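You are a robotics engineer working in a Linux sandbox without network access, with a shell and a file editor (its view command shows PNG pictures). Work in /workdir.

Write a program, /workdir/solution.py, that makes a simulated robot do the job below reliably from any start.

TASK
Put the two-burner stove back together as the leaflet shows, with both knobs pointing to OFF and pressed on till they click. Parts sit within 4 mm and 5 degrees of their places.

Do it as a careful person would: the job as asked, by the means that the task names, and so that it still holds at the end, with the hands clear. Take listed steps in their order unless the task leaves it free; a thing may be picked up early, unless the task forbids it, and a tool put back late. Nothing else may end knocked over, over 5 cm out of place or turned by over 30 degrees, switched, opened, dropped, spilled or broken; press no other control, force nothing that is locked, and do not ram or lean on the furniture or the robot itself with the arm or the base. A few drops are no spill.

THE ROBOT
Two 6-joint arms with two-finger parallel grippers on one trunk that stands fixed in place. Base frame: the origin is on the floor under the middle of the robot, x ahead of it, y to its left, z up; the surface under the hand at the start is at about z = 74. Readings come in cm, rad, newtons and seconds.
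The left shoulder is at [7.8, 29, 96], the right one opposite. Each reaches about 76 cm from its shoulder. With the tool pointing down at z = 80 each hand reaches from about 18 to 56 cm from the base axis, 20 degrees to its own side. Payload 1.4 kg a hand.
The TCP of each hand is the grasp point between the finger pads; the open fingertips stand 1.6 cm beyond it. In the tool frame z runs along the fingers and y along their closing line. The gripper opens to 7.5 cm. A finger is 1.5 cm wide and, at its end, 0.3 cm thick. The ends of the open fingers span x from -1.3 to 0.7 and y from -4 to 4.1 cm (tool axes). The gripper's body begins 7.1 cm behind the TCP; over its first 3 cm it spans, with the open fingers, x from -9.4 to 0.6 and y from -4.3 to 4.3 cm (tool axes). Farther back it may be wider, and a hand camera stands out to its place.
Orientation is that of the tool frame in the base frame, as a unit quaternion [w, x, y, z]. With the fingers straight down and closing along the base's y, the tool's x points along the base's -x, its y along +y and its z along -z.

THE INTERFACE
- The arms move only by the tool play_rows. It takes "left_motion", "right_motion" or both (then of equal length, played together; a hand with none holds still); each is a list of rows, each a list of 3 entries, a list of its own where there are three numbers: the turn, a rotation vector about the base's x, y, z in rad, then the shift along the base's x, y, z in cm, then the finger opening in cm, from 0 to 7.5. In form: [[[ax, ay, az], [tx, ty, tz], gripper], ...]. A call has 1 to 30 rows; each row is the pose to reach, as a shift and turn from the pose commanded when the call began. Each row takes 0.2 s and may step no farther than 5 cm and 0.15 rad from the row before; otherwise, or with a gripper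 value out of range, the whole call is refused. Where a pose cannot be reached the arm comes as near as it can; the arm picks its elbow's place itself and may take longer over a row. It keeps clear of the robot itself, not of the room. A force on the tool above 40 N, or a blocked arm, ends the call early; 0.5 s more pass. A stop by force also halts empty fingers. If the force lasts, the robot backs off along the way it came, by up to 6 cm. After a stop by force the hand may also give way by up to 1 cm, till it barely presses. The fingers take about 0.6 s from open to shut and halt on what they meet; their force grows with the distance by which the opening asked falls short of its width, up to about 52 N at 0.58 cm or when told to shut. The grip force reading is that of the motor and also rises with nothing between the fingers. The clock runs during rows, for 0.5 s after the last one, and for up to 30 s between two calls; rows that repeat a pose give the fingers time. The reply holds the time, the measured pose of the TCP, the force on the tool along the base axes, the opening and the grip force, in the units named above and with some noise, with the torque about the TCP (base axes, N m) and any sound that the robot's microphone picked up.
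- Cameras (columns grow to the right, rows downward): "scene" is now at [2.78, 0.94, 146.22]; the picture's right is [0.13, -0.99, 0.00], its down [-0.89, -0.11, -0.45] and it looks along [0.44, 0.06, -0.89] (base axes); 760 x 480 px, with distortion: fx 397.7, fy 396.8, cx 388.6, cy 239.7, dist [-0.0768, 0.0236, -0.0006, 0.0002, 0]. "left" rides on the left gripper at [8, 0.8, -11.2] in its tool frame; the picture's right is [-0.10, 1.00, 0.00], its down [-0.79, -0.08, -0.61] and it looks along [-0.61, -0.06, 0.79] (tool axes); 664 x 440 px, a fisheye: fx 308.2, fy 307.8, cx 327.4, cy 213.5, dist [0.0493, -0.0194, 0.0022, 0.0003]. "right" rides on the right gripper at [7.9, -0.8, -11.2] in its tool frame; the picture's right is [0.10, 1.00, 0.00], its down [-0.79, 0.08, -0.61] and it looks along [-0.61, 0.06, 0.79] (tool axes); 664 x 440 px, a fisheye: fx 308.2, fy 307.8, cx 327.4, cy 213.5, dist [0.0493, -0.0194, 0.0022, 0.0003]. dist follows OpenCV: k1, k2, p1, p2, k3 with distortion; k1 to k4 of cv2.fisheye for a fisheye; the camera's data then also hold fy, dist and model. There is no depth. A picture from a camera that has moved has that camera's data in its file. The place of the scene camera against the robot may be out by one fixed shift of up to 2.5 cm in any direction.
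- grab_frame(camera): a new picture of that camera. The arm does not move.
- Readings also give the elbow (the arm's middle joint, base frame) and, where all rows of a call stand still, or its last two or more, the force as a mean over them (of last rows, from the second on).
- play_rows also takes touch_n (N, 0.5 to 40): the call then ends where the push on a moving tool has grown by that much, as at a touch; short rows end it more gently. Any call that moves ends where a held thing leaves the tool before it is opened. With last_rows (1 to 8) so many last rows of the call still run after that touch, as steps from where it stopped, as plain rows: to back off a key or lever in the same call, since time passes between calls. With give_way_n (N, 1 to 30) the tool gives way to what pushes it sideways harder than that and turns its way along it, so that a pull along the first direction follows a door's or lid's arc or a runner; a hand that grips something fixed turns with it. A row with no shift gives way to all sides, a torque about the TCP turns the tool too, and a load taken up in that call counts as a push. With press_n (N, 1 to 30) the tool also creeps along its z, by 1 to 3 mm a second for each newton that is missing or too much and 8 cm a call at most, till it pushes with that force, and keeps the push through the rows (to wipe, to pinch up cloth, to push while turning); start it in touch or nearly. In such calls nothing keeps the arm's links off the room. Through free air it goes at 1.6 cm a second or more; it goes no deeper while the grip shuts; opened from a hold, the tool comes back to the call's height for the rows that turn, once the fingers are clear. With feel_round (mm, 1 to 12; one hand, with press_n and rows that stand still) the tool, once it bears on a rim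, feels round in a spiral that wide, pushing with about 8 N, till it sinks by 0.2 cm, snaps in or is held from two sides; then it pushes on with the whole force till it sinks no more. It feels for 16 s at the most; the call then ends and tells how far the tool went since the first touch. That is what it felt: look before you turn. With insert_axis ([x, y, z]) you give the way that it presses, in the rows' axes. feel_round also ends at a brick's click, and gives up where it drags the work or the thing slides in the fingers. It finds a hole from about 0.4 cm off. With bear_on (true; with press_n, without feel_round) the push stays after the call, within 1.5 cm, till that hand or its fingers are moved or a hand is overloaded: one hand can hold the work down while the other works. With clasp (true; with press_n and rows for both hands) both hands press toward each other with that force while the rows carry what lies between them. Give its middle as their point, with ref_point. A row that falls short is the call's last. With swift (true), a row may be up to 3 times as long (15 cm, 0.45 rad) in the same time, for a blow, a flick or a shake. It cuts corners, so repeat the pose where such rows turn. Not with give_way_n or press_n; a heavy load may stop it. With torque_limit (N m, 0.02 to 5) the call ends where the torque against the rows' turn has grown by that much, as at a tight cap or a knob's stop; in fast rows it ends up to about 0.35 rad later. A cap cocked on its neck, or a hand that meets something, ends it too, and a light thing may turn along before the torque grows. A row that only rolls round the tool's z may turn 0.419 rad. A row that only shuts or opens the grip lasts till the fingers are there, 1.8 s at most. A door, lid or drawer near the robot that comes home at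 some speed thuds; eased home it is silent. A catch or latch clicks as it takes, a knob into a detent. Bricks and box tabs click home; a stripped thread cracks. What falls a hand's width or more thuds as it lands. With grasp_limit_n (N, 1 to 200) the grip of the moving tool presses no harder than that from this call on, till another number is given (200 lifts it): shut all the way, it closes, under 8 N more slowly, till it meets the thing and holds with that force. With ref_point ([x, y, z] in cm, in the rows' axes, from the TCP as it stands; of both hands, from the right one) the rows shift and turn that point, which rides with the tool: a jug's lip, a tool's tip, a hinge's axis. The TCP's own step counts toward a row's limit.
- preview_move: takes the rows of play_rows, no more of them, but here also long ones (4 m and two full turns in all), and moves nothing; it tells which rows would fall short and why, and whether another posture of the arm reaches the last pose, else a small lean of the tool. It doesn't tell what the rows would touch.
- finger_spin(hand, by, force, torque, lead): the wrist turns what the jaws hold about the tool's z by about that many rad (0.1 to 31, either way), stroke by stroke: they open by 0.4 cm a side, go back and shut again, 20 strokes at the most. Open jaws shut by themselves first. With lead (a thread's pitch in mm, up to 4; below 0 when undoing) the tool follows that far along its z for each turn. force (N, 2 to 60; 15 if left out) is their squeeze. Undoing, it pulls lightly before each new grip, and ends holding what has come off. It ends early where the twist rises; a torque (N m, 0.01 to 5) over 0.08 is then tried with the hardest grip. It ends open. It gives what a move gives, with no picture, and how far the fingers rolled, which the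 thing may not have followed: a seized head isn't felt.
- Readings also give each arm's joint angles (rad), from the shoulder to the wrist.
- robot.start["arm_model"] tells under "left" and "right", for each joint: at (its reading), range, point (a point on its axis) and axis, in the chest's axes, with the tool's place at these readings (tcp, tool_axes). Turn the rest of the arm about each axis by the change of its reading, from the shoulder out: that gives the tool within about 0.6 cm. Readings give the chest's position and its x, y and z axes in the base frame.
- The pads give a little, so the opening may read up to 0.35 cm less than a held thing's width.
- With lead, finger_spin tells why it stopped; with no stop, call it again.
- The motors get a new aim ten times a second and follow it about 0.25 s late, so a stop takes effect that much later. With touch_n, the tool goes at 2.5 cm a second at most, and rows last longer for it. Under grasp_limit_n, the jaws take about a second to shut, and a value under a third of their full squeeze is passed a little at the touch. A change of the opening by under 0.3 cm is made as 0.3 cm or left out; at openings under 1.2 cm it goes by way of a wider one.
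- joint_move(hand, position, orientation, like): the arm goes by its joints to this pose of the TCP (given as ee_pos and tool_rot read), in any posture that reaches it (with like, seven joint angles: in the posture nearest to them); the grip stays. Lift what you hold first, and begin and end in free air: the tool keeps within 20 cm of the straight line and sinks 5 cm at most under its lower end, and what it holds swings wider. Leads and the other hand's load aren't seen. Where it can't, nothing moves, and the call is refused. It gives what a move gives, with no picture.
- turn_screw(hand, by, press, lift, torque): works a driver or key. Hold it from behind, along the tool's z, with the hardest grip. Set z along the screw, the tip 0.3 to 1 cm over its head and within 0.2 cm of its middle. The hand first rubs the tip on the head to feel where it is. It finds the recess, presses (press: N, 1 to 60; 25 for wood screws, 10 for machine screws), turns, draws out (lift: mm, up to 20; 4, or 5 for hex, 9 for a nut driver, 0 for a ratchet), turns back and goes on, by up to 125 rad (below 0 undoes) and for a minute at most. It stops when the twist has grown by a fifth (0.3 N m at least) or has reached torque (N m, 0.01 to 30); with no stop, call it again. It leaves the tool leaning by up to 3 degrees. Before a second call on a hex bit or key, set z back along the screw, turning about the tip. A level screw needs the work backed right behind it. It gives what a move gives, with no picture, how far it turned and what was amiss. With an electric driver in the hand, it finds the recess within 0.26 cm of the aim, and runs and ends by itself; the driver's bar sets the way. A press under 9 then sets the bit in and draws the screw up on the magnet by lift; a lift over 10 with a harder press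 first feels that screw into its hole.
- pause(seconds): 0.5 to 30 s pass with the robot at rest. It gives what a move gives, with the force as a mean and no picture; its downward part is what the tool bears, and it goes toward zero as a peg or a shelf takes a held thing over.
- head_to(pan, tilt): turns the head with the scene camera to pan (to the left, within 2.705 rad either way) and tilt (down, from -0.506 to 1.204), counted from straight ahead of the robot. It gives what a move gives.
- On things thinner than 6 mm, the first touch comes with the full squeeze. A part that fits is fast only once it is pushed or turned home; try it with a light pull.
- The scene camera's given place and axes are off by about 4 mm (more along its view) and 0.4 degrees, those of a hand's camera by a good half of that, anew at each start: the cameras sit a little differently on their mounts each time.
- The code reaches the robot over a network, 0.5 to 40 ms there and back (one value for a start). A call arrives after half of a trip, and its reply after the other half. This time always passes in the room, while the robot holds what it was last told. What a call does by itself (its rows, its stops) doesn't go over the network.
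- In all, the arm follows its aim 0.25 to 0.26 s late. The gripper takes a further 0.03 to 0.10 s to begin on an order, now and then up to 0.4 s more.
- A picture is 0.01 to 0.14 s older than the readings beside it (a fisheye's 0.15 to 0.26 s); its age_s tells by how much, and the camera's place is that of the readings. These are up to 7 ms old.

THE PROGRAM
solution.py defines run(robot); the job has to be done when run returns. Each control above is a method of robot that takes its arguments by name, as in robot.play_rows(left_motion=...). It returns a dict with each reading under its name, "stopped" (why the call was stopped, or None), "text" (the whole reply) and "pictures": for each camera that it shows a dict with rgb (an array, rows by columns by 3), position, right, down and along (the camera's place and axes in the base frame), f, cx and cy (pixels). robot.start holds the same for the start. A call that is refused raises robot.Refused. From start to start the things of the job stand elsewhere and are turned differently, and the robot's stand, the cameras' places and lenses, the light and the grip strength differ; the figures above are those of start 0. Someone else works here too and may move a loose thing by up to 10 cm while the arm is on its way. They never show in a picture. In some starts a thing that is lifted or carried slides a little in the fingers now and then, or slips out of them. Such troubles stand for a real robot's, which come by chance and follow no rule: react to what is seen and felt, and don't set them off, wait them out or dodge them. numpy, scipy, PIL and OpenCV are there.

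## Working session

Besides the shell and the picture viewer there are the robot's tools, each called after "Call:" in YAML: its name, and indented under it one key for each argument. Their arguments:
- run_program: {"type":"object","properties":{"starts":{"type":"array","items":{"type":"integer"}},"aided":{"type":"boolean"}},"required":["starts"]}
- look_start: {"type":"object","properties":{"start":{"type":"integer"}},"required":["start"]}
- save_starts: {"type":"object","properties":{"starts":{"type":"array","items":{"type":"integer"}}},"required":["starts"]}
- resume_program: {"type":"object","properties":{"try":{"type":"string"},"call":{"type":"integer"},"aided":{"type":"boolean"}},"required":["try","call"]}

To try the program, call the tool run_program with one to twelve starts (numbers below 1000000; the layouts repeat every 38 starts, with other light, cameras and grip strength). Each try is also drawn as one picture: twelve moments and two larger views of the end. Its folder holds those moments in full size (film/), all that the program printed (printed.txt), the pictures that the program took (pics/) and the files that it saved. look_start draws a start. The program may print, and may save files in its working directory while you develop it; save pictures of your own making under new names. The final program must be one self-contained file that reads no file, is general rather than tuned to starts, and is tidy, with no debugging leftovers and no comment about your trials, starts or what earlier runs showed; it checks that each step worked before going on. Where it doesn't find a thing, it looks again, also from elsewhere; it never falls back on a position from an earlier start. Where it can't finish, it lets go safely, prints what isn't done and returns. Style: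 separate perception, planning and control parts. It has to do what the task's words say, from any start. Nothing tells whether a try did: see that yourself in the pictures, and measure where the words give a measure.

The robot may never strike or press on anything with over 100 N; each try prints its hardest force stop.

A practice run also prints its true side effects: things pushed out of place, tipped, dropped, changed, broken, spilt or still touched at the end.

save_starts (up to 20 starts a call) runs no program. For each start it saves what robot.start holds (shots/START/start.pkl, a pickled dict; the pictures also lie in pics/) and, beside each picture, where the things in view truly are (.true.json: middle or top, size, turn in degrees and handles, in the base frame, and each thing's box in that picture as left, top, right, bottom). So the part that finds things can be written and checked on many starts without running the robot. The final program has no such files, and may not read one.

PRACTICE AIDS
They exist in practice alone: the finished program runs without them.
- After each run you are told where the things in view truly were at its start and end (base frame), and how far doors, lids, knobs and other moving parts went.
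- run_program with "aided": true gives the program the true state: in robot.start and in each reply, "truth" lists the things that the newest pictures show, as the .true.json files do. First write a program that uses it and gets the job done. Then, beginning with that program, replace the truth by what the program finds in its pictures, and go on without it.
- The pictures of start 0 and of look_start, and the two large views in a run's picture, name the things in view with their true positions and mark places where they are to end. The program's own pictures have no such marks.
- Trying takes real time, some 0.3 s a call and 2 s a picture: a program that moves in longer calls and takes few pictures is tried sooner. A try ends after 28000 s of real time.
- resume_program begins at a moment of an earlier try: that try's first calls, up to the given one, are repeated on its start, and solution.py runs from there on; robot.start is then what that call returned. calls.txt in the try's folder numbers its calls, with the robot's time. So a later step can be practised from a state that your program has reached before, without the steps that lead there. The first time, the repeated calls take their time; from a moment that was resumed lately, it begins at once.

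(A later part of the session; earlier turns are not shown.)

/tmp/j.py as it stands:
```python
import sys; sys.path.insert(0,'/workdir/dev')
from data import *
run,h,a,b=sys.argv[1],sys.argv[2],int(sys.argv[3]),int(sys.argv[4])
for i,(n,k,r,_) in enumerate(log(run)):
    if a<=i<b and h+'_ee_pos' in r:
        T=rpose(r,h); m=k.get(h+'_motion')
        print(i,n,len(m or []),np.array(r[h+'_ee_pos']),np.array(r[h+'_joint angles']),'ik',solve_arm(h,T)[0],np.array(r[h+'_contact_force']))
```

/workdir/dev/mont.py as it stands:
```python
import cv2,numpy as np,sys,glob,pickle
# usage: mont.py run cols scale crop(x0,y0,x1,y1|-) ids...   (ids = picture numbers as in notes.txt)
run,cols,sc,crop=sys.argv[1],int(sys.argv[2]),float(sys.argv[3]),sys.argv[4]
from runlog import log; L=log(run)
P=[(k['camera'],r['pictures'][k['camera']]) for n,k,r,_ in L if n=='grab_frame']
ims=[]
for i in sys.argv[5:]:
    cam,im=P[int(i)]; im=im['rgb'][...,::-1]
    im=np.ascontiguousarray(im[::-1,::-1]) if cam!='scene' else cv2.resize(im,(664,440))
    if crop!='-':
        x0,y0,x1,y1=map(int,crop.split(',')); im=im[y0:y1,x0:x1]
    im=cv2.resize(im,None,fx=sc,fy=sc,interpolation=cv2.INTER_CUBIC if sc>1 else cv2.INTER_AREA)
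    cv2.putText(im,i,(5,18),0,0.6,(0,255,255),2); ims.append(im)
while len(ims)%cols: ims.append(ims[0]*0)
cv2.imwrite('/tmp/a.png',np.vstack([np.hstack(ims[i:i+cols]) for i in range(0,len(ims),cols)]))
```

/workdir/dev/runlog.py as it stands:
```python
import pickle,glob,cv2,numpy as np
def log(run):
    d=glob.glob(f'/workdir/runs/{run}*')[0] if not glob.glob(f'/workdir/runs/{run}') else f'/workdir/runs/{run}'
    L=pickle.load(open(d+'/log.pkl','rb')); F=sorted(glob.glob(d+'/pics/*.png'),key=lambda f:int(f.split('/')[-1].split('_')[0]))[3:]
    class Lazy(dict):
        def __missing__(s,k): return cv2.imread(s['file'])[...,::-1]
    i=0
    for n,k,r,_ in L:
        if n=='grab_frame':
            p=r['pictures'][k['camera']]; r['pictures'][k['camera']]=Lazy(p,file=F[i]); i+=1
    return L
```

```bash
cd /workdir/dev && cat r.sh; awk -F'[][,]' '$2>=175 && $2<=345' ../runs/024_start45/notes.txt | cut -c1-200; ls ../runs/024_start45/pics/*.png | xargs -n1 basename | tr '\n' ' '
```

```text
#!/bin/bash
# r.sh run from to [exclude-regex]: notes between two call numbers
awk -v a=$2 -v b=$3 '{split(substr($1,2),x,","); if (x[1]>=a && x[1]<=b) print}' /workdir/runs/$1*/notes.txt | grep -av "survey\|in hand${4:+\|$4}" | awk '!/candidate/ || $(NF-2)>0.55' | cut -c1-120 | head -60
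[177,42]       T small burner cup [44.2, -0.9, 82.8] 3
[177,42]   follow Socket [ 0.97  0.21 -0.05 -0.02  0.02  0.03] 0.56 0.71
[177,42]   stove [ 0.02  0.01 -0.   -0.05 -0.09  0.02] 0.54 0.33
[177,42]   servo [-0.91 -0.3   0.34  0.14  0.01 -0.09]
[180,43]   follow Socket [ 0.79  2.64 -0.06 -0.02 -0.03  0.04] 0.53 0.68
[180,43]   stove [ 0.02  0.    0.02  0.04  0.03 -0.  ] 0.54 0.34
[180,43]   servo [-1.11 -2.57  0.14  0.1  -0.1  -0.09]
[183,44]   follow Socket [-0.5   0.22  0.01  0.07 -0.08  0.02] 0.62 0.69
[183,44]   stove [-0.01 -0.01  0.03  0.03  0.06  0.  ] 0.49 0.33
[183,44]   servo [ 0.64 -0.49 -0.25 -0.01 -0.05  0.05]
[184,44]    !! play_rows stopped in row 4 (left hand): the force on the tool changed by as much as was asked []
[186,45]       T small burner cup [45.4, -1.5, 82.5] 5
[186,45]   follow Socket [-0.18  0.17 -0.01  0.01 -0.05 -0.01] 0.65 0.69
[186,45]   stove [-0.02 -0.01  0.04  0.04  0.02  0.03] 0.49 0.36
[186,45]   down [-2.68 -1.86  0.19  1.2  -0.77  1.28] [-0.7, 2.1, -0.8]
[191,46]   follow Socket [ 0.21 -0.15  0.01  0.09 -0.12  0.04] 0.62 0.68
[191,46]   stove [ 0.    0.01  0.05  0.    0.04 -0.02] 0.54 0.31
[191,46]   servo [-0.72 -0.11 -0.42  0.05 -0.05  0.01]
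[192,46]    !! play_rows stopped in row 4 (left hand): the force on the tool changed by as much as was asked []
[195,47]   follow Socket [-0.3  -2.4   0.09  0.09 -0.09 -0.07] 0.56 0.70
[195,47]   stove [ 0.    0.02 -0.02 -0.1  -0.12  0.01] 0.52 0.27
[195,47]   down [ 0.11 -2.15  0.39 -0.51  0.41  0.83] [0.0, -1.0, 0.7]
[200,48]   follow Socket [ 0.52  1.69 -0.06 -0.   -0.    0.06] 0.59 0.68
[200,48]   stove [ 0.03 -0.01  0.01  0.07  0.09  0.01] 0.50 0.33
[200,48]   servo [-0.5  -1.64  0.45 -0.03 -0.12 -0.1 ]
[201,48]    !! play_rows stopped in row 4 (left hand): the force on the tool changed by as much as was asked []
[203,49]   follow Socket [ 0.13  1.47 -0.06 -0.03 -0.04  0.03] 0.64 0.68
[203,49]   stove [-0.02 -0.02  0.03  0.01  0.    0.04] 0.48 0.35
[203,49]   down [-2.09 -0.75 -0.57  1.04 -0.57  1.32] [-2.7, 1.9, 0.5]
[208,50]   follow Socket [ 0.29  0.23 -0.01  0.11 -0.08 -0.01] 0.59 0.67
[208,50]   stove [ 0.01  0.    0.04  0.03  0.03 -0.03] 0.53 0.32
[208,50]   servo [-0.68 -0.03 -0.07 -0.02 -0.04  0.02]
[209,50]    !! play_rows stopped in row 4 (left hand): the force on the tool changed by as much as was asked []
[211,51]   follow Socket [-0.21 -0.05  0.01 -0.02 -0.01  0.05] 0.53 0.67
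[211,51]   stove [ 0.    0.02 -0.   -0.09 -0.06 -0.06] 0.54 0.27
[211,51]   down [ 0.46  0.17  0.29 -0.73  0.54  0.65] [1.8, -2.6, -1.0]
[216,52]   follow Socket [ 0.05  0.59 -0.01  0.05 -0.06 -0.01] 0.62 0.67
[216,52]   stove [-0.   -0.02  0.    0.02 -0.02  0.08] 0.51 0.33
[216,52]   servo [ 0.12 -0.85 -0.29  0.02 -0.01 -0.07]
[217,52]    !! play_rows stopped in row 4 (left hand): the force on the tool changed by as much as was asked []
[219,53]   follow Socket [-0.7  -1.81  0.16  0.1  -0.15 -0.03] 0.53 0.67
[219,53]   stove [-0.02 -0.02  0.03  0.08  0.07 -0.02] 0.51 0.35
[219,53]   down [-2.88 -4.22  0.12  1.03 -0.54  1.28] [2.8, -1.9, 0.7]
[226,54]   follow Socket [ 0.01 -0.48 -0.03  0.17 -0.09 -0.02] 0.61 0.68
[226,54]   stove [0.01 0.01 0.04 0.01 0.02 0.01] 0.52 0.32
[226,54]   servo [-0.12  0.65  0.33 -0.09  0.04 -0.01]
[227,54]    !! play_rows stopped in row 4 (left hand): the force on the tool changed by as much as was asked []
[229,55]       T small burner cup [44.7, -1.4, 82.5] 5
[229,55]   follow Socket [-0.18  0.14 -0.01  0.08 -0.09 -0.  ] 0.64 0.67
[229,55]   stove [-0.02 -0.    0.02 -0.02 -0.04  0.02] 0.50 0.34
[229,55]   down [-1.61 -2.28  0.01  0.46 -0.46  1.32] [1.2, -0.9, 1.5]
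[230,55] SETBACK it doesn't go down 4.50
[247,56]       T small burner cup [61.3, 41.3, 75.4] 0
[247,56] scene 0.00 0.67 [-0.33 -0.06  0.13 -0.04 -0.01  0.06]
[247,56] survey left pan support [56.22 59.92] 0.38 [0.38 0.37]
[247,56] survey right pan support [ 55.74 -35.82] 0.38 [0.38 0.37]
[247,56] survey small burner cup [60.44 41.38] 0.35 [ 0.35 -1.   -1.   -1.  ]
[247,56] survey large flame ring [51.63 44.27] 0.51 [ 0.51  0.01 -1.   -1.  ]
[247,56] survey small flame ring [ 50.78 -18.68] 0.50 [ 0.5   0.17 -1.   -1.  ]
[247,56] survey large burner cap [ 42.18 -20.14] 0.36 [ 0.36 -1.   -1.   -1.  ]
[247,56] survey small burner cap [41.77 47.08] 0.32 [ 0.32 -1.   -1.   -1.  ]
[247,56] survey left knob [30.87 46.4 ] 0.29 [ 0.29  0.25 -1.   -1.  ]
[247,56] survey right knob [ 32.91 -23.19] 0.26 [ 0.28  0.26 -1.   -1.  ]
[247,56] == small burner cup left slide cost 1.27 tilt 27.00 w 1.30 0.00 yaws 0.04 0.04
[250,57]   candidate small burner cup [60.6  41.49 74.91] 0.77 1.00 0.92
[250,57]   seen [ 0.    0.   -0.    0.72  0.64 -0.17]
[253,58]   follow Socket [ 0.48 -1.27  0.15 -0.04  0.06  0.13] 0.63 0.85
[253,58]   seen [ 0.    0.   -0.    0.68  0.7  -0.05]
[255,58]   at it [ 0.11 -0.31  0.05  0.04  0.08  0.18]
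[257,58] == small burner cup left final cost 2.58 tilt 27.00 w 4.60 0.00 yaws 15.04 -29.09
[260,59]       T small burner cup [61.3, 43.9, 75.4] 0
[260,59]   candidate small burner cup [60.8  44.14 74.97] 0.76 1.00 1.77
[260,59]   seen [ 0.    0.    0.    0.76 -0.38 -0.06]
[264,60]   follow Socket [ 0.2   0.59 -0.02 -0.21 -0.03  0.06] 0.57 1.00
[264,60]   seen [ 0.    0.   -0.    0.55 -0.41 -0.01]
[266,60]   at it [-0.2   0.27  0.   -0.11 -0.12 -0.11]
[267,60]   grip width 4.50 4.60
[270,61]       T small burner cup [61.4, 43.8, 78.1] 1
[270,61]   follow Socket [ 1.06  0.95 -0.07  0.05  0.03  0.35] 0.63 0.75
[270,61]   in hand [ 1.07  0.94 -0.07 -0.06  0.01  0.35]
[271,61]    !! play_rows stopped in row 13 (left hand): the held thing left the tool []
[271,61] SETBACK stopped in row 13 (left hand): the held thing left the tool; the commanded pose  0.00
[278,62]       T small burner cup [56.1, 36.2, 75.0] 180
[278,62] scene 0.00 0.67 [-0.34 -0.04  0.13 -0.05 -0.01  0.07]
[278,62] survey left pan support [56.14 59.8 ] 0.38 [0.38 0.37]
[278,62] survey right pan support [ 55.74 -35.81] 0.38 [0.38 0.37]
[278,62] survey large flame ring [51.62 44.25] 0.52 [ 0.52  0.02 -1.   -1.  ]
[278,62] survey small flame ring [ 50.78 -18.68] 0.50 [ 0.5   0.18 -1.   -1.  ]
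[278,62] survey large burner cap [ 42.17 -20.13] 0.35 [ 0.35 -1.   -1.   -1.  ]
[278,62] survey small burner cap [41.74 47.05] 0.31 [ 0.31 -1.   -1.   -1.  ]
[278,62] survey left knob [30.88 46.39] 0.31 [ 0.31  0.26 -1.   -1.  ]
[278,62] survey right knob [ 32.92 -23.18] 0.27 [ 0.3   0.27 -1.   -1.  ]
[281,63]   candidate small burner cup [50.84 43.89 75.22] 0.41 0.63 1.28
[281,63]   candidate small burner cup [50.35 43.61 75.83] 0.40 0.74 2.53
[281,63]   candidate small burner cup [51.53 43.91 75.78] 0.38 0.71 5.82
[281,63]   candidate small burner cup [50.58 44.42 74.44] 0.56 0.08 0.90
[281,63]   candidate small burner cup [50.4  43.37 75.33] 0.50 0.52 9.96
[281,63]   candidate small burner cup [50.54 43.68 75.05] 0.61 0.38 17.88
[281,63]   candidate small burner cup [51.45 44.2  76.04] 0.43 0.81 20.27
[281,63]   candidate small burner cup [50.6  44.51 74.48] 0.50 0.09 4.49
[281,63]   candidate small burner cup [41.49 24.85 83.77] 0.49 0.86 6.96
[281,63]   candidate small burner cup [50.79 44.03 75.26] 0.87 0.18 1.67
[281,63]   candidate small burner cup [58.69 27.32 83.04] 0.42 1.00 2.73
[281,63]   candidate small burner cup [47.53 40.37 80.84] 0.52 1.00 0.91
[284,64]   candidate small burner cup [41.49 46.36 75.1 ] 0.53 0.81 4.02
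[284,64]   candidate small burner cup [72.03 12.83 75.88] 0.49 1.00 2.76
[284,64]   candidate small burner cup [72.93 12.67 75.36] 0.48 1.00 2.75
[284,64]   candidate small burner cup [41.37 45.01 76.04] 0.46 1.00 1.14
[284,64]   candidate small burner cup [41.48 46.4  75.08] 0.61 0.69 4.12
[284,64]   candidate small burner cup [71.83 12.93 75.99] 0.49 1.00 5.14
[284,64]   candidate small burner cup [72.76 12.74 75.43] 0.49 1.00 5.21
[284,64]   candidate small burner cup [41.37 44.59 76.28] 0.46 1.00 8.14
[284,64]   candidate small burner cup [72.44 12.75 75.65] 0.49 1.00 2.09
[284,64]   candidate small burner cup [51.83 43.94 75.43] 0.49 0.63 3.92
[284,64]   candidate small burner cup [70.49 13.04 76.81] 0.48 1.00 1.90
[284,64]   candidate small burner cup [41.36 44.42 76.44] 0.46 1.00 0.46
[287,65]   candidate small burner cup [54.7  36.59 74.55] 0.41 0.95 6.86
[287,65]   candidate small burner cup [54.52 36.67 74.79] 0.38 0.94 5.28
[287,65]   candidate small burner cup [54.08 36.8  75.34] 0.33 0.93 2.13
[287,65]   candidate small burner cup [42.46 16.51 75.07] 0.00 0.00 0.00
[287,65]   candidate small burner cup [55.02 36.49 74.12] 0.45 0.95 1.46
[287,65]   candidate small burner cup [54.68 36.57 74.58] 0.41 0.95 7.57
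[287,65]   candidate small burner cup [54.24 36.75 75.14] 0.35 0.93 3.63
[287,65]   candidate small burner cup [42.46 16.51 75.07] 0.00 0.00 0.00
[287,65]   candidate small burner cup [42.23 26.91 83.83] 0.56 1.00 1.21
[287,65]   candidate small burner cup [42.28 25.03 81.95] 0.57 0.66 2.57
[287,65]   candidate small burner cup [54.42 36.71 74.91] 0.37 0.93 4.38
[287,65]   candidate small burner cup [53.67 37.13 76.  ] 0.32 0.98 6.03
[290,66] scene 0.00 0.67 [-0.35 -0.04  0.13 -0.05 -0.02  0.08]
[290,66] survey left pan support [56.32 60.01] 0.38 [0.38 0.37]
[290,66] survey right pan support [ 55.75 -35.8 ] 0.38 [0.38 0.37]
[290,66] survey large flame ring [51.62 44.26] 0.52 [ 0.52  0.02 -1.   -1.  ]
[290,66] survey small flame ring [ 50.79 -18.67] 0.51 [ 0.51  0.15 -1.   -1.  ]
[290,66] survey large burner cap [ 42.19 -20.14] 0.36 [ 0.36 -1.   -1.   -1.  ]
[290,66] survey small burner cap [41.78 47.08] 0.31 [ 0.31 -1.   -1.   -1.  ]
[290,66] survey left knob [30.88 46.39] 0.31 [ 0.31  0.26 -1.   -1.  ]
[290,66] survey right knob [ 32.92 -23.18] 0.26 [ 0.3   0.26 -1.   -1.  ]
[292,67] scene 0.50 0.66 [-0.26 -0.07  0.08  0.11 -0.06  0.31]
[292,67] survey left pan support [56.08 59.81] 0.36 [0.38 0.36]
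[292,67] survey right pan support [ 55.94 -35.87] 0.39 [0.39 0.35]
[292,67] survey large flame ring [51.64 44.31] 0.47 [ 0.47  0.02 -1.   -1.  ]
[292,67] survey small flame ring [ 50.78 -18.64] 0.55 [ 0.55  0.11 -1.   -1.  ]
[292,67] survey large burner cap [ 42.24 -20.15] 0.35 [ 0.35 -1.   -1.   -1.  ]
[292,67] survey small burner cap [41.72 47.05] 0.33 [ 0.33 -1.   -1.   -1.  ]
[292,67] survey left knob [30.86 46.39] 0.29 [ 0.32  0.29 -1.   -1.  ]
[292,67] survey right knob [ 32.91 -23.08] 0.33 [ 0.33  0.29 -1.   -1.  ]
[294,68] scene -0.50 0.70 [-0.45 -0.01  0.08 -0.23  0.12 -0.08]
[294,68] survey left pan support [56.17 59.92] 0.39 [0.39 0.35]
[294,68] survey right pan support [ 55.76 -35.76] 0.36 [0.38 0.36]
[294,68] survey large flame ring [51.57 44.25] 0.52 [ 0.52  0.01 -1.   -1.  ]
[294,68] survey small flame ring [ 50.78 -18.65] 0.50 [ 0.5  0.1 -1.  -1. ]
[294,68] survey large burner cap [ 42.16 -20.13] 0.36 [ 0.36 -1.   -1.   -1.  ]
[294,68] survey small burner cap [41.71 47.08] 0.29 [ 0.29 -1.   -1.   -1.  ]
[294,68] survey left knob [30.83 46.41] 0.26 [ 0.27  0.26 -1.   -1.  ]
[294,68] survey right knob [ 32.94 -23.05] 0.28 [ 0.28  0.25 -1.   -1.  ]
[297,69]   candidate small burner cup [ 50.51 -18.95  75.07] 0.81 0.12 1.76
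[297,69]   candidate small burner cup [ 50.35 -19.07  75.68] 0.56 0.84 11.15
[297,69]   candidate small burner cup [ 50.51 -18.93  75.12] 0.69 0.66 1.03
[297,69]   candidate small burner cup [ 59.79 -41.28  75.24] 0.24 0.74 1.34
[297,69]   candidate small burner cup [ 50.62 -18.85  75.43] 0.61 0.66 17.56
[297,69]   candidate small burner cup [ 50.58 -18.92  75.48] 0.58 0.68 15.98
[297,69]   candidate small burner cup [ 59.67 -40.68  76.44] 0.34 0.72 33.29
[297,69]   candidate small burner cup [ 61.16 -40.96  75.89] 0.26 0.92 22.25
[297,69]   candidate small burner cup [ 50.07 -19.29  76.13] 0.56 0.99 3.69
[297,69]   candidate small burner cup [ 50.51 -18.94  75.05] 0.80 0.11 1.74
[297,69]   candidate small burner cup [ 54.09 -37.42  82.48] 0.31 1.00 1.46
[297,69]   candidate small burner cup [ 48.3  -21.37  81.18] 0.30 1.00 3.77
[300,70]   candidate small burner cup [ 39.64 -21.08  75.14] 0.32 0.63 2.33
[300,70]   candidate small burner cup [ 31.97 -24.26  75.21] 0.30 0.76 3.05
[300,70]   candidate small burner cup [ 32.44 -24.02  74.62] 0.33 0.55 3.28
[300,70]   candidate small burner cup [ 39.17 -21.29  75.53] 0.27 0.87 1.56
[300,70]   candidate small burner cup [ 39.39 -20.76  74.85] 0.41 0.41 12.98
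[300,70]   candidate small burner cup [ 31.52 -24.78  76.11] 0.33 0.92 18.46
[300,70]   candidate small burner cup [ 31.83 -23.47  74.55] 0.29 0.50 19.59
[300,70]   candidate small burner cup [ 38.44 -20.95  75.48] 0.37 0.83 22.54
[300,70]   candidate small burner cup [ 30.96 -24.4   83.74] 0.34 0.82 4.05
[300,70]   candidate small burner cup [ 33.81 -23.65  81.32] 0.36 0.79 3.67
[300,70]   candidate small burner cup [ 32.53 -24.17  82.29] 0.32 0.82 6.94
[300,70]   candidate small burner cup [ 31.86 -24.11  75.04] 0.29 0.76 5.44
[304,71]   candidate small burner cup [41.5  23.74 82.11] 0.64 0.66 4.09
[304,71]   candidate small burner cup [51.44 -5.45 82.15] 0.34 1.00 3.82
[304,71]   candidate small burner cup [39.64 23.59 81.77] 0.21 0.78 0.90
[304,71]   candidate small burner cup [39.96 23.64 81.34] 0.32 0.31 0.47
[304,71]   candidate small burner cup [41.52 23.75 82.09] 0.66 0.64 4.49
[304,71]   candidate small burner cup [51.44 -5.51 82.16] 0.35 1.00 4.88
[304,71]   candidate small burner cup [39.38 23.64 81.71] 0.28 0.28 19.80
[304,71]   candidate small burner cup [39.96 23.54 81.25] 0.30 0.29 5.57
[304,71]   candidate small burner cup [41.41 23.74 82.18] 0.59 0.73 3.95
[304,71]   candidate small burner cup [40.44 23.62 83.06] 0.46 1.00 4.65
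[304,71]   candidate small burner cup [49.51 -3.87 83.38] 0.35 1.00 2.54
[304,71]   candidate small burner cup [51.01 -5.1  82.42] 0.35 1.00 3.42
[307,72]   candidate small burner cup [50.7  45.12 75.41] 0.48 0.65 5.11
[307,72]   candidate small burner cup [39.83 46.71 76.12] 0.51 1.00 0.36
[307,72]   candidate small burner cup [39.44 46.62 76.45] 0.45 1.00 4.41
[307,72]   candidate small burner cup [40.02 46.76 75.96] 0.50 1.00 0.94
[307,72]   candidate small burner cup [50.89 44.93 75.56] 0.57 0.70 8.12
[307,72]   candidate small burner cup [39.84 46.71 76.12] 0.51 1.00 0.34
[307,72]   candidate small burner cup [49.63 44.84 76.25] 0.46 1.00 11.25
[307,72]   candidate small burner cup [39.61 46.66 76.32] 0.51 1.00 0.41
[307,72]   candidate small burner cup [50.75 45.13 75.38] 0.48 0.65 4.93
[307,72]   candidate small burner cup [39.86 46.72 76.09] 0.51 1.00 0.44
[307,72]   candidate small burner cup [48.9  44.71 76.67] 0.46 1.00 2.11
[307,72]   candidate small burner cup [39.29 46.59 76.57] 0.44 1.00 6.24
[310,73]   candidate small burner cup [51.33 44.73 75.69] 0.37 0.63 3.06
[310,73]   candidate small burner cup [50.87 44.8  76.29] 0.31 0.98 3.89
[310,73]   candidate small burner cup [54.95 36.53 74.09] 0.31 1.00 3.42
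[310,73]   candidate small burner cup [53.52 37.29 76.08] 0.27 0.95 0.35
[310,73]   candidate small burner cup [50.36 44.42 76.12] 0.38 0.90 20.22
[310,73]   candidate small burner cup [51.39 44.51 76.48] 0.40 0.95 22.58
[310,73]   candidate small burner cup [54.82 36.57 74.25] 0.30 1.00 4.20
[310,73]   candidate small burner cup [53.6  37.33 76.05] 0.28 1.00 8.50
[310,73]   candidate small burner cup [55.19 58.72 82.13] 0.43 1.00 6.16
[310,73]   candidate small burner cup [53.91 57.49 83.23] 0.38 1.00 8.50
[310,73]   candidate small burner cup [50.94 43.75 76.28] 0.31 0.98 3.70
[310,73]   candidate small burner cup [48.48 44.02 80.76] 0.40 0.93 9.16
[314,74]   candidate small burner cup [ 50.43 -19.39  75.47] 0.69 0.66 2.03
[314,74]   candidate small burner cup [ 50.41 -19.5   75.57] 0.68 0.66 2.41
[314,74]   candidate small burner cup [ 50.21 -20.38  75.57] 0.35 0.66 7.34
[314,74]   candidate small burner cup [ 50.19 -21.36  75.78] 0.33 0.84 5.72
[314,74]   candidate small burner cup [ 50.43 -19.64  75.72] 0.59 0.78 6.43
[314,74]   candidate small burner cup [ 50.43 -19.57  75.66] 0.59 0.82 6.84
[314,74]   candidate small burner cup [ 50.43 -19.58  75.66] 0.59 0.81 6.66
[314,74]   candidate small burner cup [ 50.21 -20.86  75.68] 0.34 0.52 14.56
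[314,74]   candidate small burner cup [ 50.44 -19.36  75.45] 0.69 0.66 1.95
[314,74]   candidate small burner cup [ 50.4  -19.53  75.6 ] 0.68 0.66 2.54
[314,74]   candidate small burner cup [ 43.26 -25.74  80.58] 0.46 1.00 7.80
[314,74]   candidate small burner cup [ 50.35 -20.93  75.31] 0.35 0.78 4.16
[317,75]   candidate small burner cup [ 49.61 -19.68  75.53] 0.61 0.72 2.35
[317,75]   candidate small burner cup [ 49.12 -20.04  75.86] 0.50 1.00 2.28
[317,75]   candidate small burner cup [ 31.86 -25.51  76.16] 0.32 0.99 3.38
[317,75]   candidate small burner cup [ 32.47 -24.83  75.27] 0.29 0.74 1.17
[317,75]   candidate small burner cup [ 49.6  -19.68  75.53] 0.60 0.71 3.43
[317,75]   candidate small burner cup [ 48.89 -19.84  76.23] 0.56 1.00 8.51
[317,75]   candidate small burner cup [ 39.01 -22.63  75.29] 0.31 0.71 22.16
[317,75]   candidate small burner cup [ 38.22 -22.8   76.29] 0.37 1.00 23.82
[317,75]   candidate small burner cup [ 50.13 -19.31  75.22] 0.64 0.73 0.97
[317,75]   candidate small burner cup [ 48.03 -20.47  76.74] 0.53 1.00 5.56
[317,75]   candidate small burner cup [ 35.23 -27.21  81.03] 0.47 1.00 6.48
[317,75]   candidate small burner cup [ 34.08 -28.3   82.07] 0.45 0.92 5.33
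[321,76]   candidate small burner cup [41.55 23.43 81.94] 0.73 0.65 2.78
[321,76]   candidate small burner cup [43.01  0.47 80.19] 0.36 0.86 7.57
[321,76]   candidate small burner cup [41.81  0.77 82.27] 0.27 0.82 4.74
[321,76]   candidate small burner cup [38.11 21.61 82.37] 0.23 1.00 2.72
[321,76]   candidate small burner cup [41.56 23.44 81.93] 0.73 0.64 2.87
[321,76]   candidate small burner cup [42.44  0.58 80.09] 0.38 0.87 18.17
[321,76]   candidate small burner cup [39.62 22.5  80.82] 0.28 0.37 21.86
[321,76]   candidate small burner cup [42.74  0.41 81.82] 0.34 0.83 23.13
[321,76]   candidate small burner cup [41.34 23.32 82.1 ] 0.71 0.65 2.38
[321,76] no route for small burner cup [41.34 23.32 82.1 ]
[324,77]   candidate small burner cup [41.55 23.86 82.02] 0.68 0.64 4.53
[324,77] no route for small burner cup [41.55 23.86 82.02]
[327,78]   candidate small burner cup [44.63 40.62 81.27] 0.63 1.00 1.03
[327,78]   candidate small burner cup [41.44 24.04 82.13] 0.63 0.67 4.04
[327,78] no route for small burner cup [41.44 24.04 82.13]
[330,79]   candidate small burner cup [41.58 24.05 82.05] 0.68 0.65 4.34
[330,79] no route for small burner cup [41.58 24.05 82.05]
[333,80]   candidate small burner cup [41.6  24.04 82.05] 0.69 0.65 4.75
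[333,80] no route for small burner cup [41.6  24.04 82.05]
[336,81]   candidate small burner cup [41.59 24.   82.04] 0.70 0.64 4.81
[336,81] no route for small burner cup [41.59 24.   82.04]
[339,82]   candidate small burner cup [41.55 24.   82.07] 0.69 0.66 4.80
[339,82] no route for small burner cup [41.55 24.   82.07]
[342,83]   candidate small burner cup [41.52 24.01 82.09] 0.69 0.66 4.49
[342,83] no route for small burner cup [41.52 24.01 82.09]
[343,83] cpu 324.34
000_left.png 000_right.png 000_scene.png 005_scene.png 009_left.png 013_left.png 017_left.png 021_left.png 027_right.png 031_right.png 035_right.png 039_right.png 046_left.png 049_left.png 056_left.png 061_left.png 066_left.png 069_left.png 076_left.png 080_left.png 084_left.png 091_left.png 095_left.png 099_left.png 103_left.png 109_left.png 116_right.png 120_right.png 126_right.png 131_right.png 138_right.png 145_left.png 148_left.png 156_left.png 159_left.png 163_left.png 166_left.png 171_left.png 175_left.png 178_left.png 181_left.png 188_left.png 192_left.png 197_left.png 200_left.png 206_left.png 210_left.png 213_left.png 216_left.png 221_left.png 226_left.png 231_left.png 234_left.png 240_left.png 243_left.png 248_left.png 251_left.png 259_left.png 262_left.png 282_scene.png 286_left.png 289_left.png 296_left.png 300_left.png 307_left.png 315_scene.png 318_left.png 321_left.png 325_left.png 328_scene.png 330_scene.png 332_scene.png 335_right.png 338_right.png 343_left.png 346_left.png 349_left.png 354_right.png 357_right.png 361_left.png 365_left.png 368_left.png 371_left.png 374_left.png 377_left.png 381_left.png 384_left.png 
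```

```bash
cd /workdir/dev && awk -F'[][,]' '$2>=138 && $2<=178' ../runs/024_start45/notes.txt | grep -v candidate | cut -c1-200; python mont.py 024_start45 3 0.8 - 171 175 178 181 188 192; python /tmp/j.py 024_start45 left 170 195
```

```text
[140,33]       T large burner cup [43.2, 23.6, 81.5] 1
[140,33]   follow Socket [ 0.25  0.29  0.01  0.07 -0.04  0.08] 0.81 0.75
[140,33]   stove [-0.05  0.05  0.05  0.03  0.03  0.  ] 0.63 0.62
[140,33]   down [ 0.17  0.06 -0.05  0.01 -0.05 -0.04] [-1.7, 0.0, 0.8]
[145,34]   stove [ 0.04  0.    0.01 -0.01  0.03 -0.07] 0.66 0.72
[145,34]   follow Socket [ 0.7   2.19 -0.   -0.03 -0.04 -0.01] 0.85 1.00
[145,34]   seat large burner cup [ 0.7   2.19 -0.   -0.03 -0.04 -0.01]
[145,34] == small burner cup left final cost 5.27 tilt 27.00 w 4.60 0.00 yaws 15.04 -44.09
[148,35]   seen [ 0.    0.   -0.    0.3   0.28 -0.71]
[148,35] == small burner cup left final cost 7.89 tilt 36.00 w 4.60 0.00 yaws 75.04 -44.09
[151,36]   seen [ 0.    0.    0.   -0.47 -0.02  0.3 ]
[154,37]   follow Socket [-0.35  0.07 -0.    0.05  0.    0.03] 0.70 1.00
[154,37]   seen [ 0.    0.   -0.   -0.43 -0.02  0.33]
[156,37]   at it [-0.08 -0.28  0.03  0.06 -0.03  0.02]
[157,37]   grip width 4.50 4.60
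[160,38]       T small burner cup [60.9, 40.5, 78.0] 0
[160,38]   follow Socket [-0.36  0.32  0.12 -0.1  -0.14  0.12] 0.58 0.72
[160,38]   in hand [-0.36  0.32  0.12 -0.14 -0.24  0.13]
[164,39]       T small burner cup [43.8, -0.2, 88.8] 1
[164,39]   follow Socket [ 0.26  0.06 -0.08 -0.03 -0.03  0.12] 0.59 0.72
[164,39]   stove [ 0.07 -0.13  0.33  0.09  0.05  0.02] 0.59 0.37
[168,40]       T small burner cup [43.8, -0.5, 82.8] 1
[168,40]   follow Socket [ 0.59 -0.26 -0.01  0.07 -0.04 -0.03] 0.62 0.72
[168,40]   stove [ 0.04  0.05  0.1  -0.02 -0.04  0.09] 0.51 0.32
[168,40]   servo [-0.83  0.28 -0.02  0.07 -0.03  0.01]
[169,40]    !! play_rows stopped in row 4 (left hand): the force on the tool changed by as much as was asked []
[171,41]       T small burner cup [43.6, -0.4, 82.1] 1
[171,41]   follow Socket [-0.7  -3.51  0.   -0.05  0.06  0.08] 0.49 0.72
[171,41]   stove [ 0.    0.    0.05 -0.01 -0.01 -0.01] 0.56 0.27
[171,41]   down [ 0.05 -3.31 -0.28 -0.34  0.2   0.78] [0.3, -0.6, 0.6]
[177,42]       T small burner cup [44.2, -0.9, 82.8] 3
[177,42]   follow Socket [ 0.97  0.21 -0.05 -0.02  0.02  0.03] 0.56 0.71
[177,42]   stove [ 0.02  0.01 -0.   -0.05 -0.09  0.02] 0.54 0.33
[177,42]   servo [-0.91 -0.3   0.34  0.14  0.01 -0.09]
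171 play_rows 3 [43.44 -0.28 85.2 ] [ 0.65  0.52  0.    1.79  0.19  1.46 -0.06] ik [-0.65  0.52  1.79  0.19  1.46  0.06] [ 0.5 -0.2 -1.4]
172 play_rows 6 [43.94 -0.72 84.12] [ 0.64  0.58  0.    1.72  0.24  1.42 -0.06] ik [-0.64  0.58  1.72  0.23  1.42  0.06] [-0.4  0.1  0.3]
173 play_rows 6 [43.78 -0.62 84.23] [ 0.64  0.58  0.    1.71  0.26  1.42 -0.05] ik [-0.64  0.58  1.71  0.26  1.43  0.05] [ 0.  -0.5  1.9]
174 play_rows 6 [43.78 -0.53 84.2 ] [ 0.63  0.58  0.    1.71  0.26  1.42 -0.05] ik [-0.63  0.58  1.71  0.26  1.42  0.05] [ 0.  -1.1  1.6]
175 pause 0 [43.78 -0.52 84.2 ] [ 0.63  0.58  0.    1.71  0.26  1.42 -0.05] ik [-0.63  0.58  1.71  0.26  1.42  0.05] [-0.2  0.4  0.7]
177 play_rows 6 [43.87 -0.48 84.18] [ 0.63  0.58  0.    1.72  0.24  1.42 -0.05] ik [-0.63  0.57  1.73  0.24  1.42  0.05] [-0.3 -0.1  2.3]
178 pause 0 [43.86 -0.47 84.17] [ 0.63  0.58  0.    1.72  0.24  1.42 -0.05] ik [-0.63  0.57  1.73  0.24  1.42  0.05] [0.  1.  0.4]
180 play_rows 6 [43.88 -0.55 84.03] [ 0.64  0.56  0.    1.78  0.15  1.43 -0.04] ik [-0.64  0.55  1.79  0.15  1.43  0.04] [-0.2  0.2  1.6]
181 pause 0 [43.87 -0.54 84.02] [ 0.64  0.56  0.    1.79  0.15  1.43 -0.04] ik [-0.64  0.55  1.79  0.15  1.43  0.04] [-0.8  0.2  1.2]
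183 play_rows 4 [44.8  -1.23 83.85] [ 0.64  0.57  0.    1.8   0.07  1.43 -0.04] ik [-0.64  0.57  1.8   0.07  1.43  0.04] [-0.1  1.3 -0.1]
184 pause 0 [44.8  -1.23 83.85] [ 0.64  0.57  0.    1.8   0.07  1.43 -0.04] ik [-0.64  0.57  1.8   0.07  1.43  0.04] [-0.7  2.1 -0.8]
186 play_rows 3 [44.33 -0.91 85.39] [ 0.64  0.53  0.    1.77  0.15  1.43 -0.04] ik [-0.64  0.53  1.78  0.15  1.43  0.05] [ 0.2  0.2 -2.1]
187 play_rows 6 [42.7   0.25 83.8 ] [ 0.64  0.53  0.    1.82  0.18  1.45 -0.05] ik [-0.64  0.53  1.82  0.18  1.45  0.05] [ 0.4 -0.3  0.9]
188 play_rows 6 [43.21 -0.19 84.01] [ 0.65  0.53  0.    1.81  0.15  1.46 -0.05] ik [-0.65  0.53  1.82  0.15  1.46  0.05] [ 0.3 -0.7  0.8]
189 pause 0 [43.2  -0.19 84.  ] [ 0.65  0.53  0.    1.81  0.15  1.46 -0.05] ik [-0.65  0.53  1.82  0.15  1.46  0.05] [0.  0.1 0.4]
191 play_rows 4 [43.1  -0.13 83.36] [ 0.65  0.54  0.    1.83  0.13  1.45 -0.05] ik [-0.65  0.54  1.83  0.13  1.45  0.05] [-0.7  0.2  1.1]
192 pause 0 [43.22 -0.03 83.4 ] [ 0.64  0.54  0.    1.83  0.13  1.45 -0.05] ik [-0.64  0.54  1.83  0.13  1.45  0.05] [0.1 0.5 0.8]
193 pause 0 [43.22 -0.03 83.4 ] [ 0.64  0.54  0.    1.83  0.13  1.45 -0.05] ik [-0.64  0.54  1.83  0.13  1.45  0.05] [ 0.  -1.   0.7]Traceback (most recent call last):
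  File "/workdir/dev/mont.py", line 8, in <module>
    cam,im=P[int(i)]; im=im['rgb'][...,::-1]
           ~^^^^^^^^
IndexError: list index out of range
```

View /tmp/a.png

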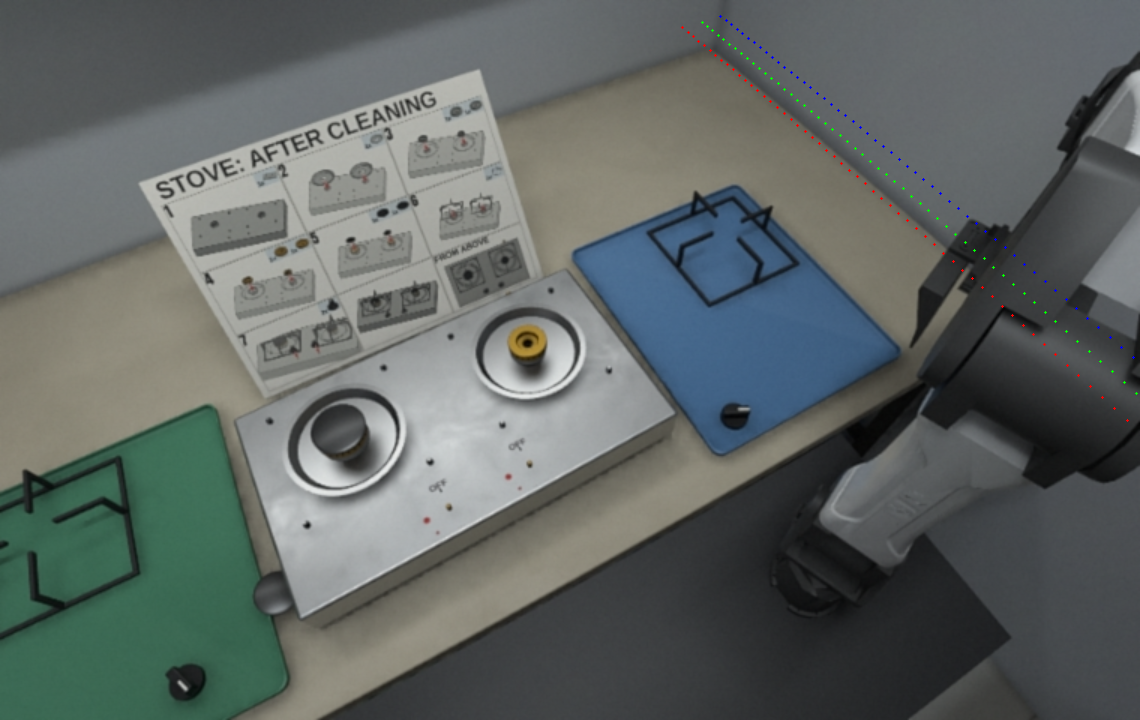

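```bash
cd /workdir/dev && cat mont.py; python mont.py 024_start45 3 0.8 - 38 39 40 41 43 44; python /tmp/j.py 024_start45 left 150 172; grep -n "" ../runs/024_start45/calls.txt | sed -n 160,186p | cut -c1-260
```

```text
import cv2,numpy as np,sys,glob,pickle
# usage: mont.py run cols scale crop(x0,y0,x1,y1|-) ids...   (ids = picture numbers as in notes.txt)
run,cols,sc,crop=sys.argv[1],int(sys.argv[2]),float(sys.argv[3]),sys.argv[4]
from runlog import log; L=log(run)
P=[(k['camera'],r['pictures'][k['camera']]) for n,k,r,_ in L if n=='grab_frame']
ims=[]
for i in sys.argv[5:]:
    cam,im=P[int(i)]; im=im['rgb'][...,::-1]
    im=np.ascontiguousarray(im[::-1,::-1]) if cam!='scene' else cv2.resize(im,(664,440))
    if crop!='-':
        x0,y0,x1,y1=map(int,crop.split(',')); im=im[y0:y1,x0:x1]
    im=cv2.resize(im,None,fx=sc,fy=sc,interpolation=cv2.INTER_CUBIC if sc>1 else cv2.INTER_AREA)
    cv2.putText(im,i,(5,18),0,0.6,(0,255,255),2); ims.append(im)
while len(ims)%cols: ims.append(ims[0]*0)
cv2.imwrite('/tmp/a.png',np.vstack([np.hstack(ims[i:i+cols]) for i in range(0,len(ims),cols)]))
151 play_rows 6 [60.68 39.99 78.86] [-0.08  1.18  0.    0.79  0.93  2.14  1.19] ik [ 0.08  1.18  0.79  0.93  2.14 -1.19] [-7.9 -1.   0.6]
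152 pause 0 [60.7  40.   78.89] [-0.08  1.18  0.    0.79  0.93  2.14  1.19] ik [ 0.08  1.18  0.79  0.94  2.14 -1.19] [-5.2 -0.3 -1.2]
154 play_rows 6 [60.85 40.04 78.9 ] [-0.08  1.18  0.    0.78  0.93  2.15  1.19] ik [ 0.08  1.18  0.78  0.93  2.14 -1.19] [ 1.  -1.3  0.5]
155 play_rows 5 [60.88 40.03 76.63] [-0.08  1.21  0.    0.81  0.87  2.15  1.19] ik [ 0.08  1.21  0.82  0.87  2.15 -1.19] [-0.5  0.3  0.1]
156 play_rows 1 [60.88 40.11 76.56] [-0.08  1.22  0.    0.81  0.87  2.15  1.19] ik [ 0.08  1.22  0.81  0.87  2.16 -1.19] [-5.4  0.3  1.4]
157 play_rows 3 [60.85 40.06 79.18] [-0.08  1.19  0.    0.76  0.95  2.15  1.19] ik [ 0.08  1.19  0.76  0.96  2.16 -1.2 ] [ 4.6  0.8 -2.6]
158 pause 0 [60.85 40.07 79.23] [-0.08  1.19  0.    0.76  0.95  2.15  1.19] ik [ 0.08  1.19  0.76  0.96  2.16 -1.2 ] [ 5.6  0.1 -1.2]
160 play_rows 30 [48.27  6.44 88.28] [0.52 0.48 0.   1.7  0.33 1.65 0.17] ik [-0.52  0.48  1.71  0.32  1.65 -0.17] [ 1.6 -1.2 -0.8]
161 play_rows 8 [43.23  0.02 90.22] [ 0.65  0.43  0.    1.7   0.38  1.48 -0.05] ik [-0.65  0.43  1.7   0.37  1.48  0.05] [ 3.6 -3.2 -1.1]
162 pause 0 [43.22  0.02 90.22] [ 0.65  0.43  0.    1.7   0.38  1.48 -0.05] ik [-0.65  0.43  1.7   0.37  1.48  0.05] [ 3.2 -2.  -0.6]
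164 play_rows 7 [43.3  -0.1  84.17] [ 0.65  0.53  0.    1.81  0.17  1.48 -0.05] ik [-0.65  0.53  1.81  0.16  1.48  0.05] [ 0.  -0.4  1.4]
165 play_rows 6 [43.24 -0.24 84.19] [ 0.65  0.53  0.    1.81  0.16  1.48 -0.06] ik [-0.65  0.53  1.81  0.16  1.48  0.06] [0.  0.4 0.2]
166 pause 0 [43.23 -0.23 84.19] [ 0.65  0.53  0.    1.81  0.16  1.48 -0.06] ik [-0.65  0.53  1.82  0.16  1.48  0.06] [-0.6  1.3  1.2]
168 play_rows 4 [43.15 -0.17 83.46] [ 0.65  0.55  0.    1.82  0.14  1.47 -0.06] ik [-0.65  0.54  1.82  0.14  1.47  0.06] [ 1.5 -0.6  0.2]
169 pause 0 [43.12 -0.19 83.41] [ 0.65  0.55  0.    1.82  0.14  1.47 -0.06] ik [-0.65  0.54  1.82  0.14  1.46  0.06] [ 0.3 -0.6  0.6]
171 play_rows 3 [43.44 -0.28 85.2 ] [ 0.65  0.52  0.    1.79  0.19  1.46 -0.06] ik [-0.65  0.52  1.79  0.19  1.46  0.06] [ 0.5 -0.2 -1.4]
160:160 321.4 s grab_frame
161:161 328.7 s play_rows
162:162 330.8 s play_rows
163:163 331.8 s pause
164:164 331.8 s grab_frame
165:165 335.7 s play_rows
166:166 337.4 s play_rows
167:167 338.4 s pause
168:168 338.4 s grab_frame
169:169 342.2 s play_rows
170:170 343.2 s pause
171:171 343.2 s grab_frame
172:172 346.5 s play_rows
173:173 348.2 s play_rows
174:174 350.0 s play_rows
175:175 351.7 s play_rows
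176:176 352.7 s pause
177:177 352.7 s grab_frame
178:178 356.8 s play_rows
179:179 357.8 s pause
180:180 357.8 s grab_frame
181:181 361.8 s play_rows
182:182 362.9 s pause
183:183 362.9 s grab_frame
184:184 366.0 s play_rows
185:185 367.0 s pause
186:186 367.0 s grab_frame
```

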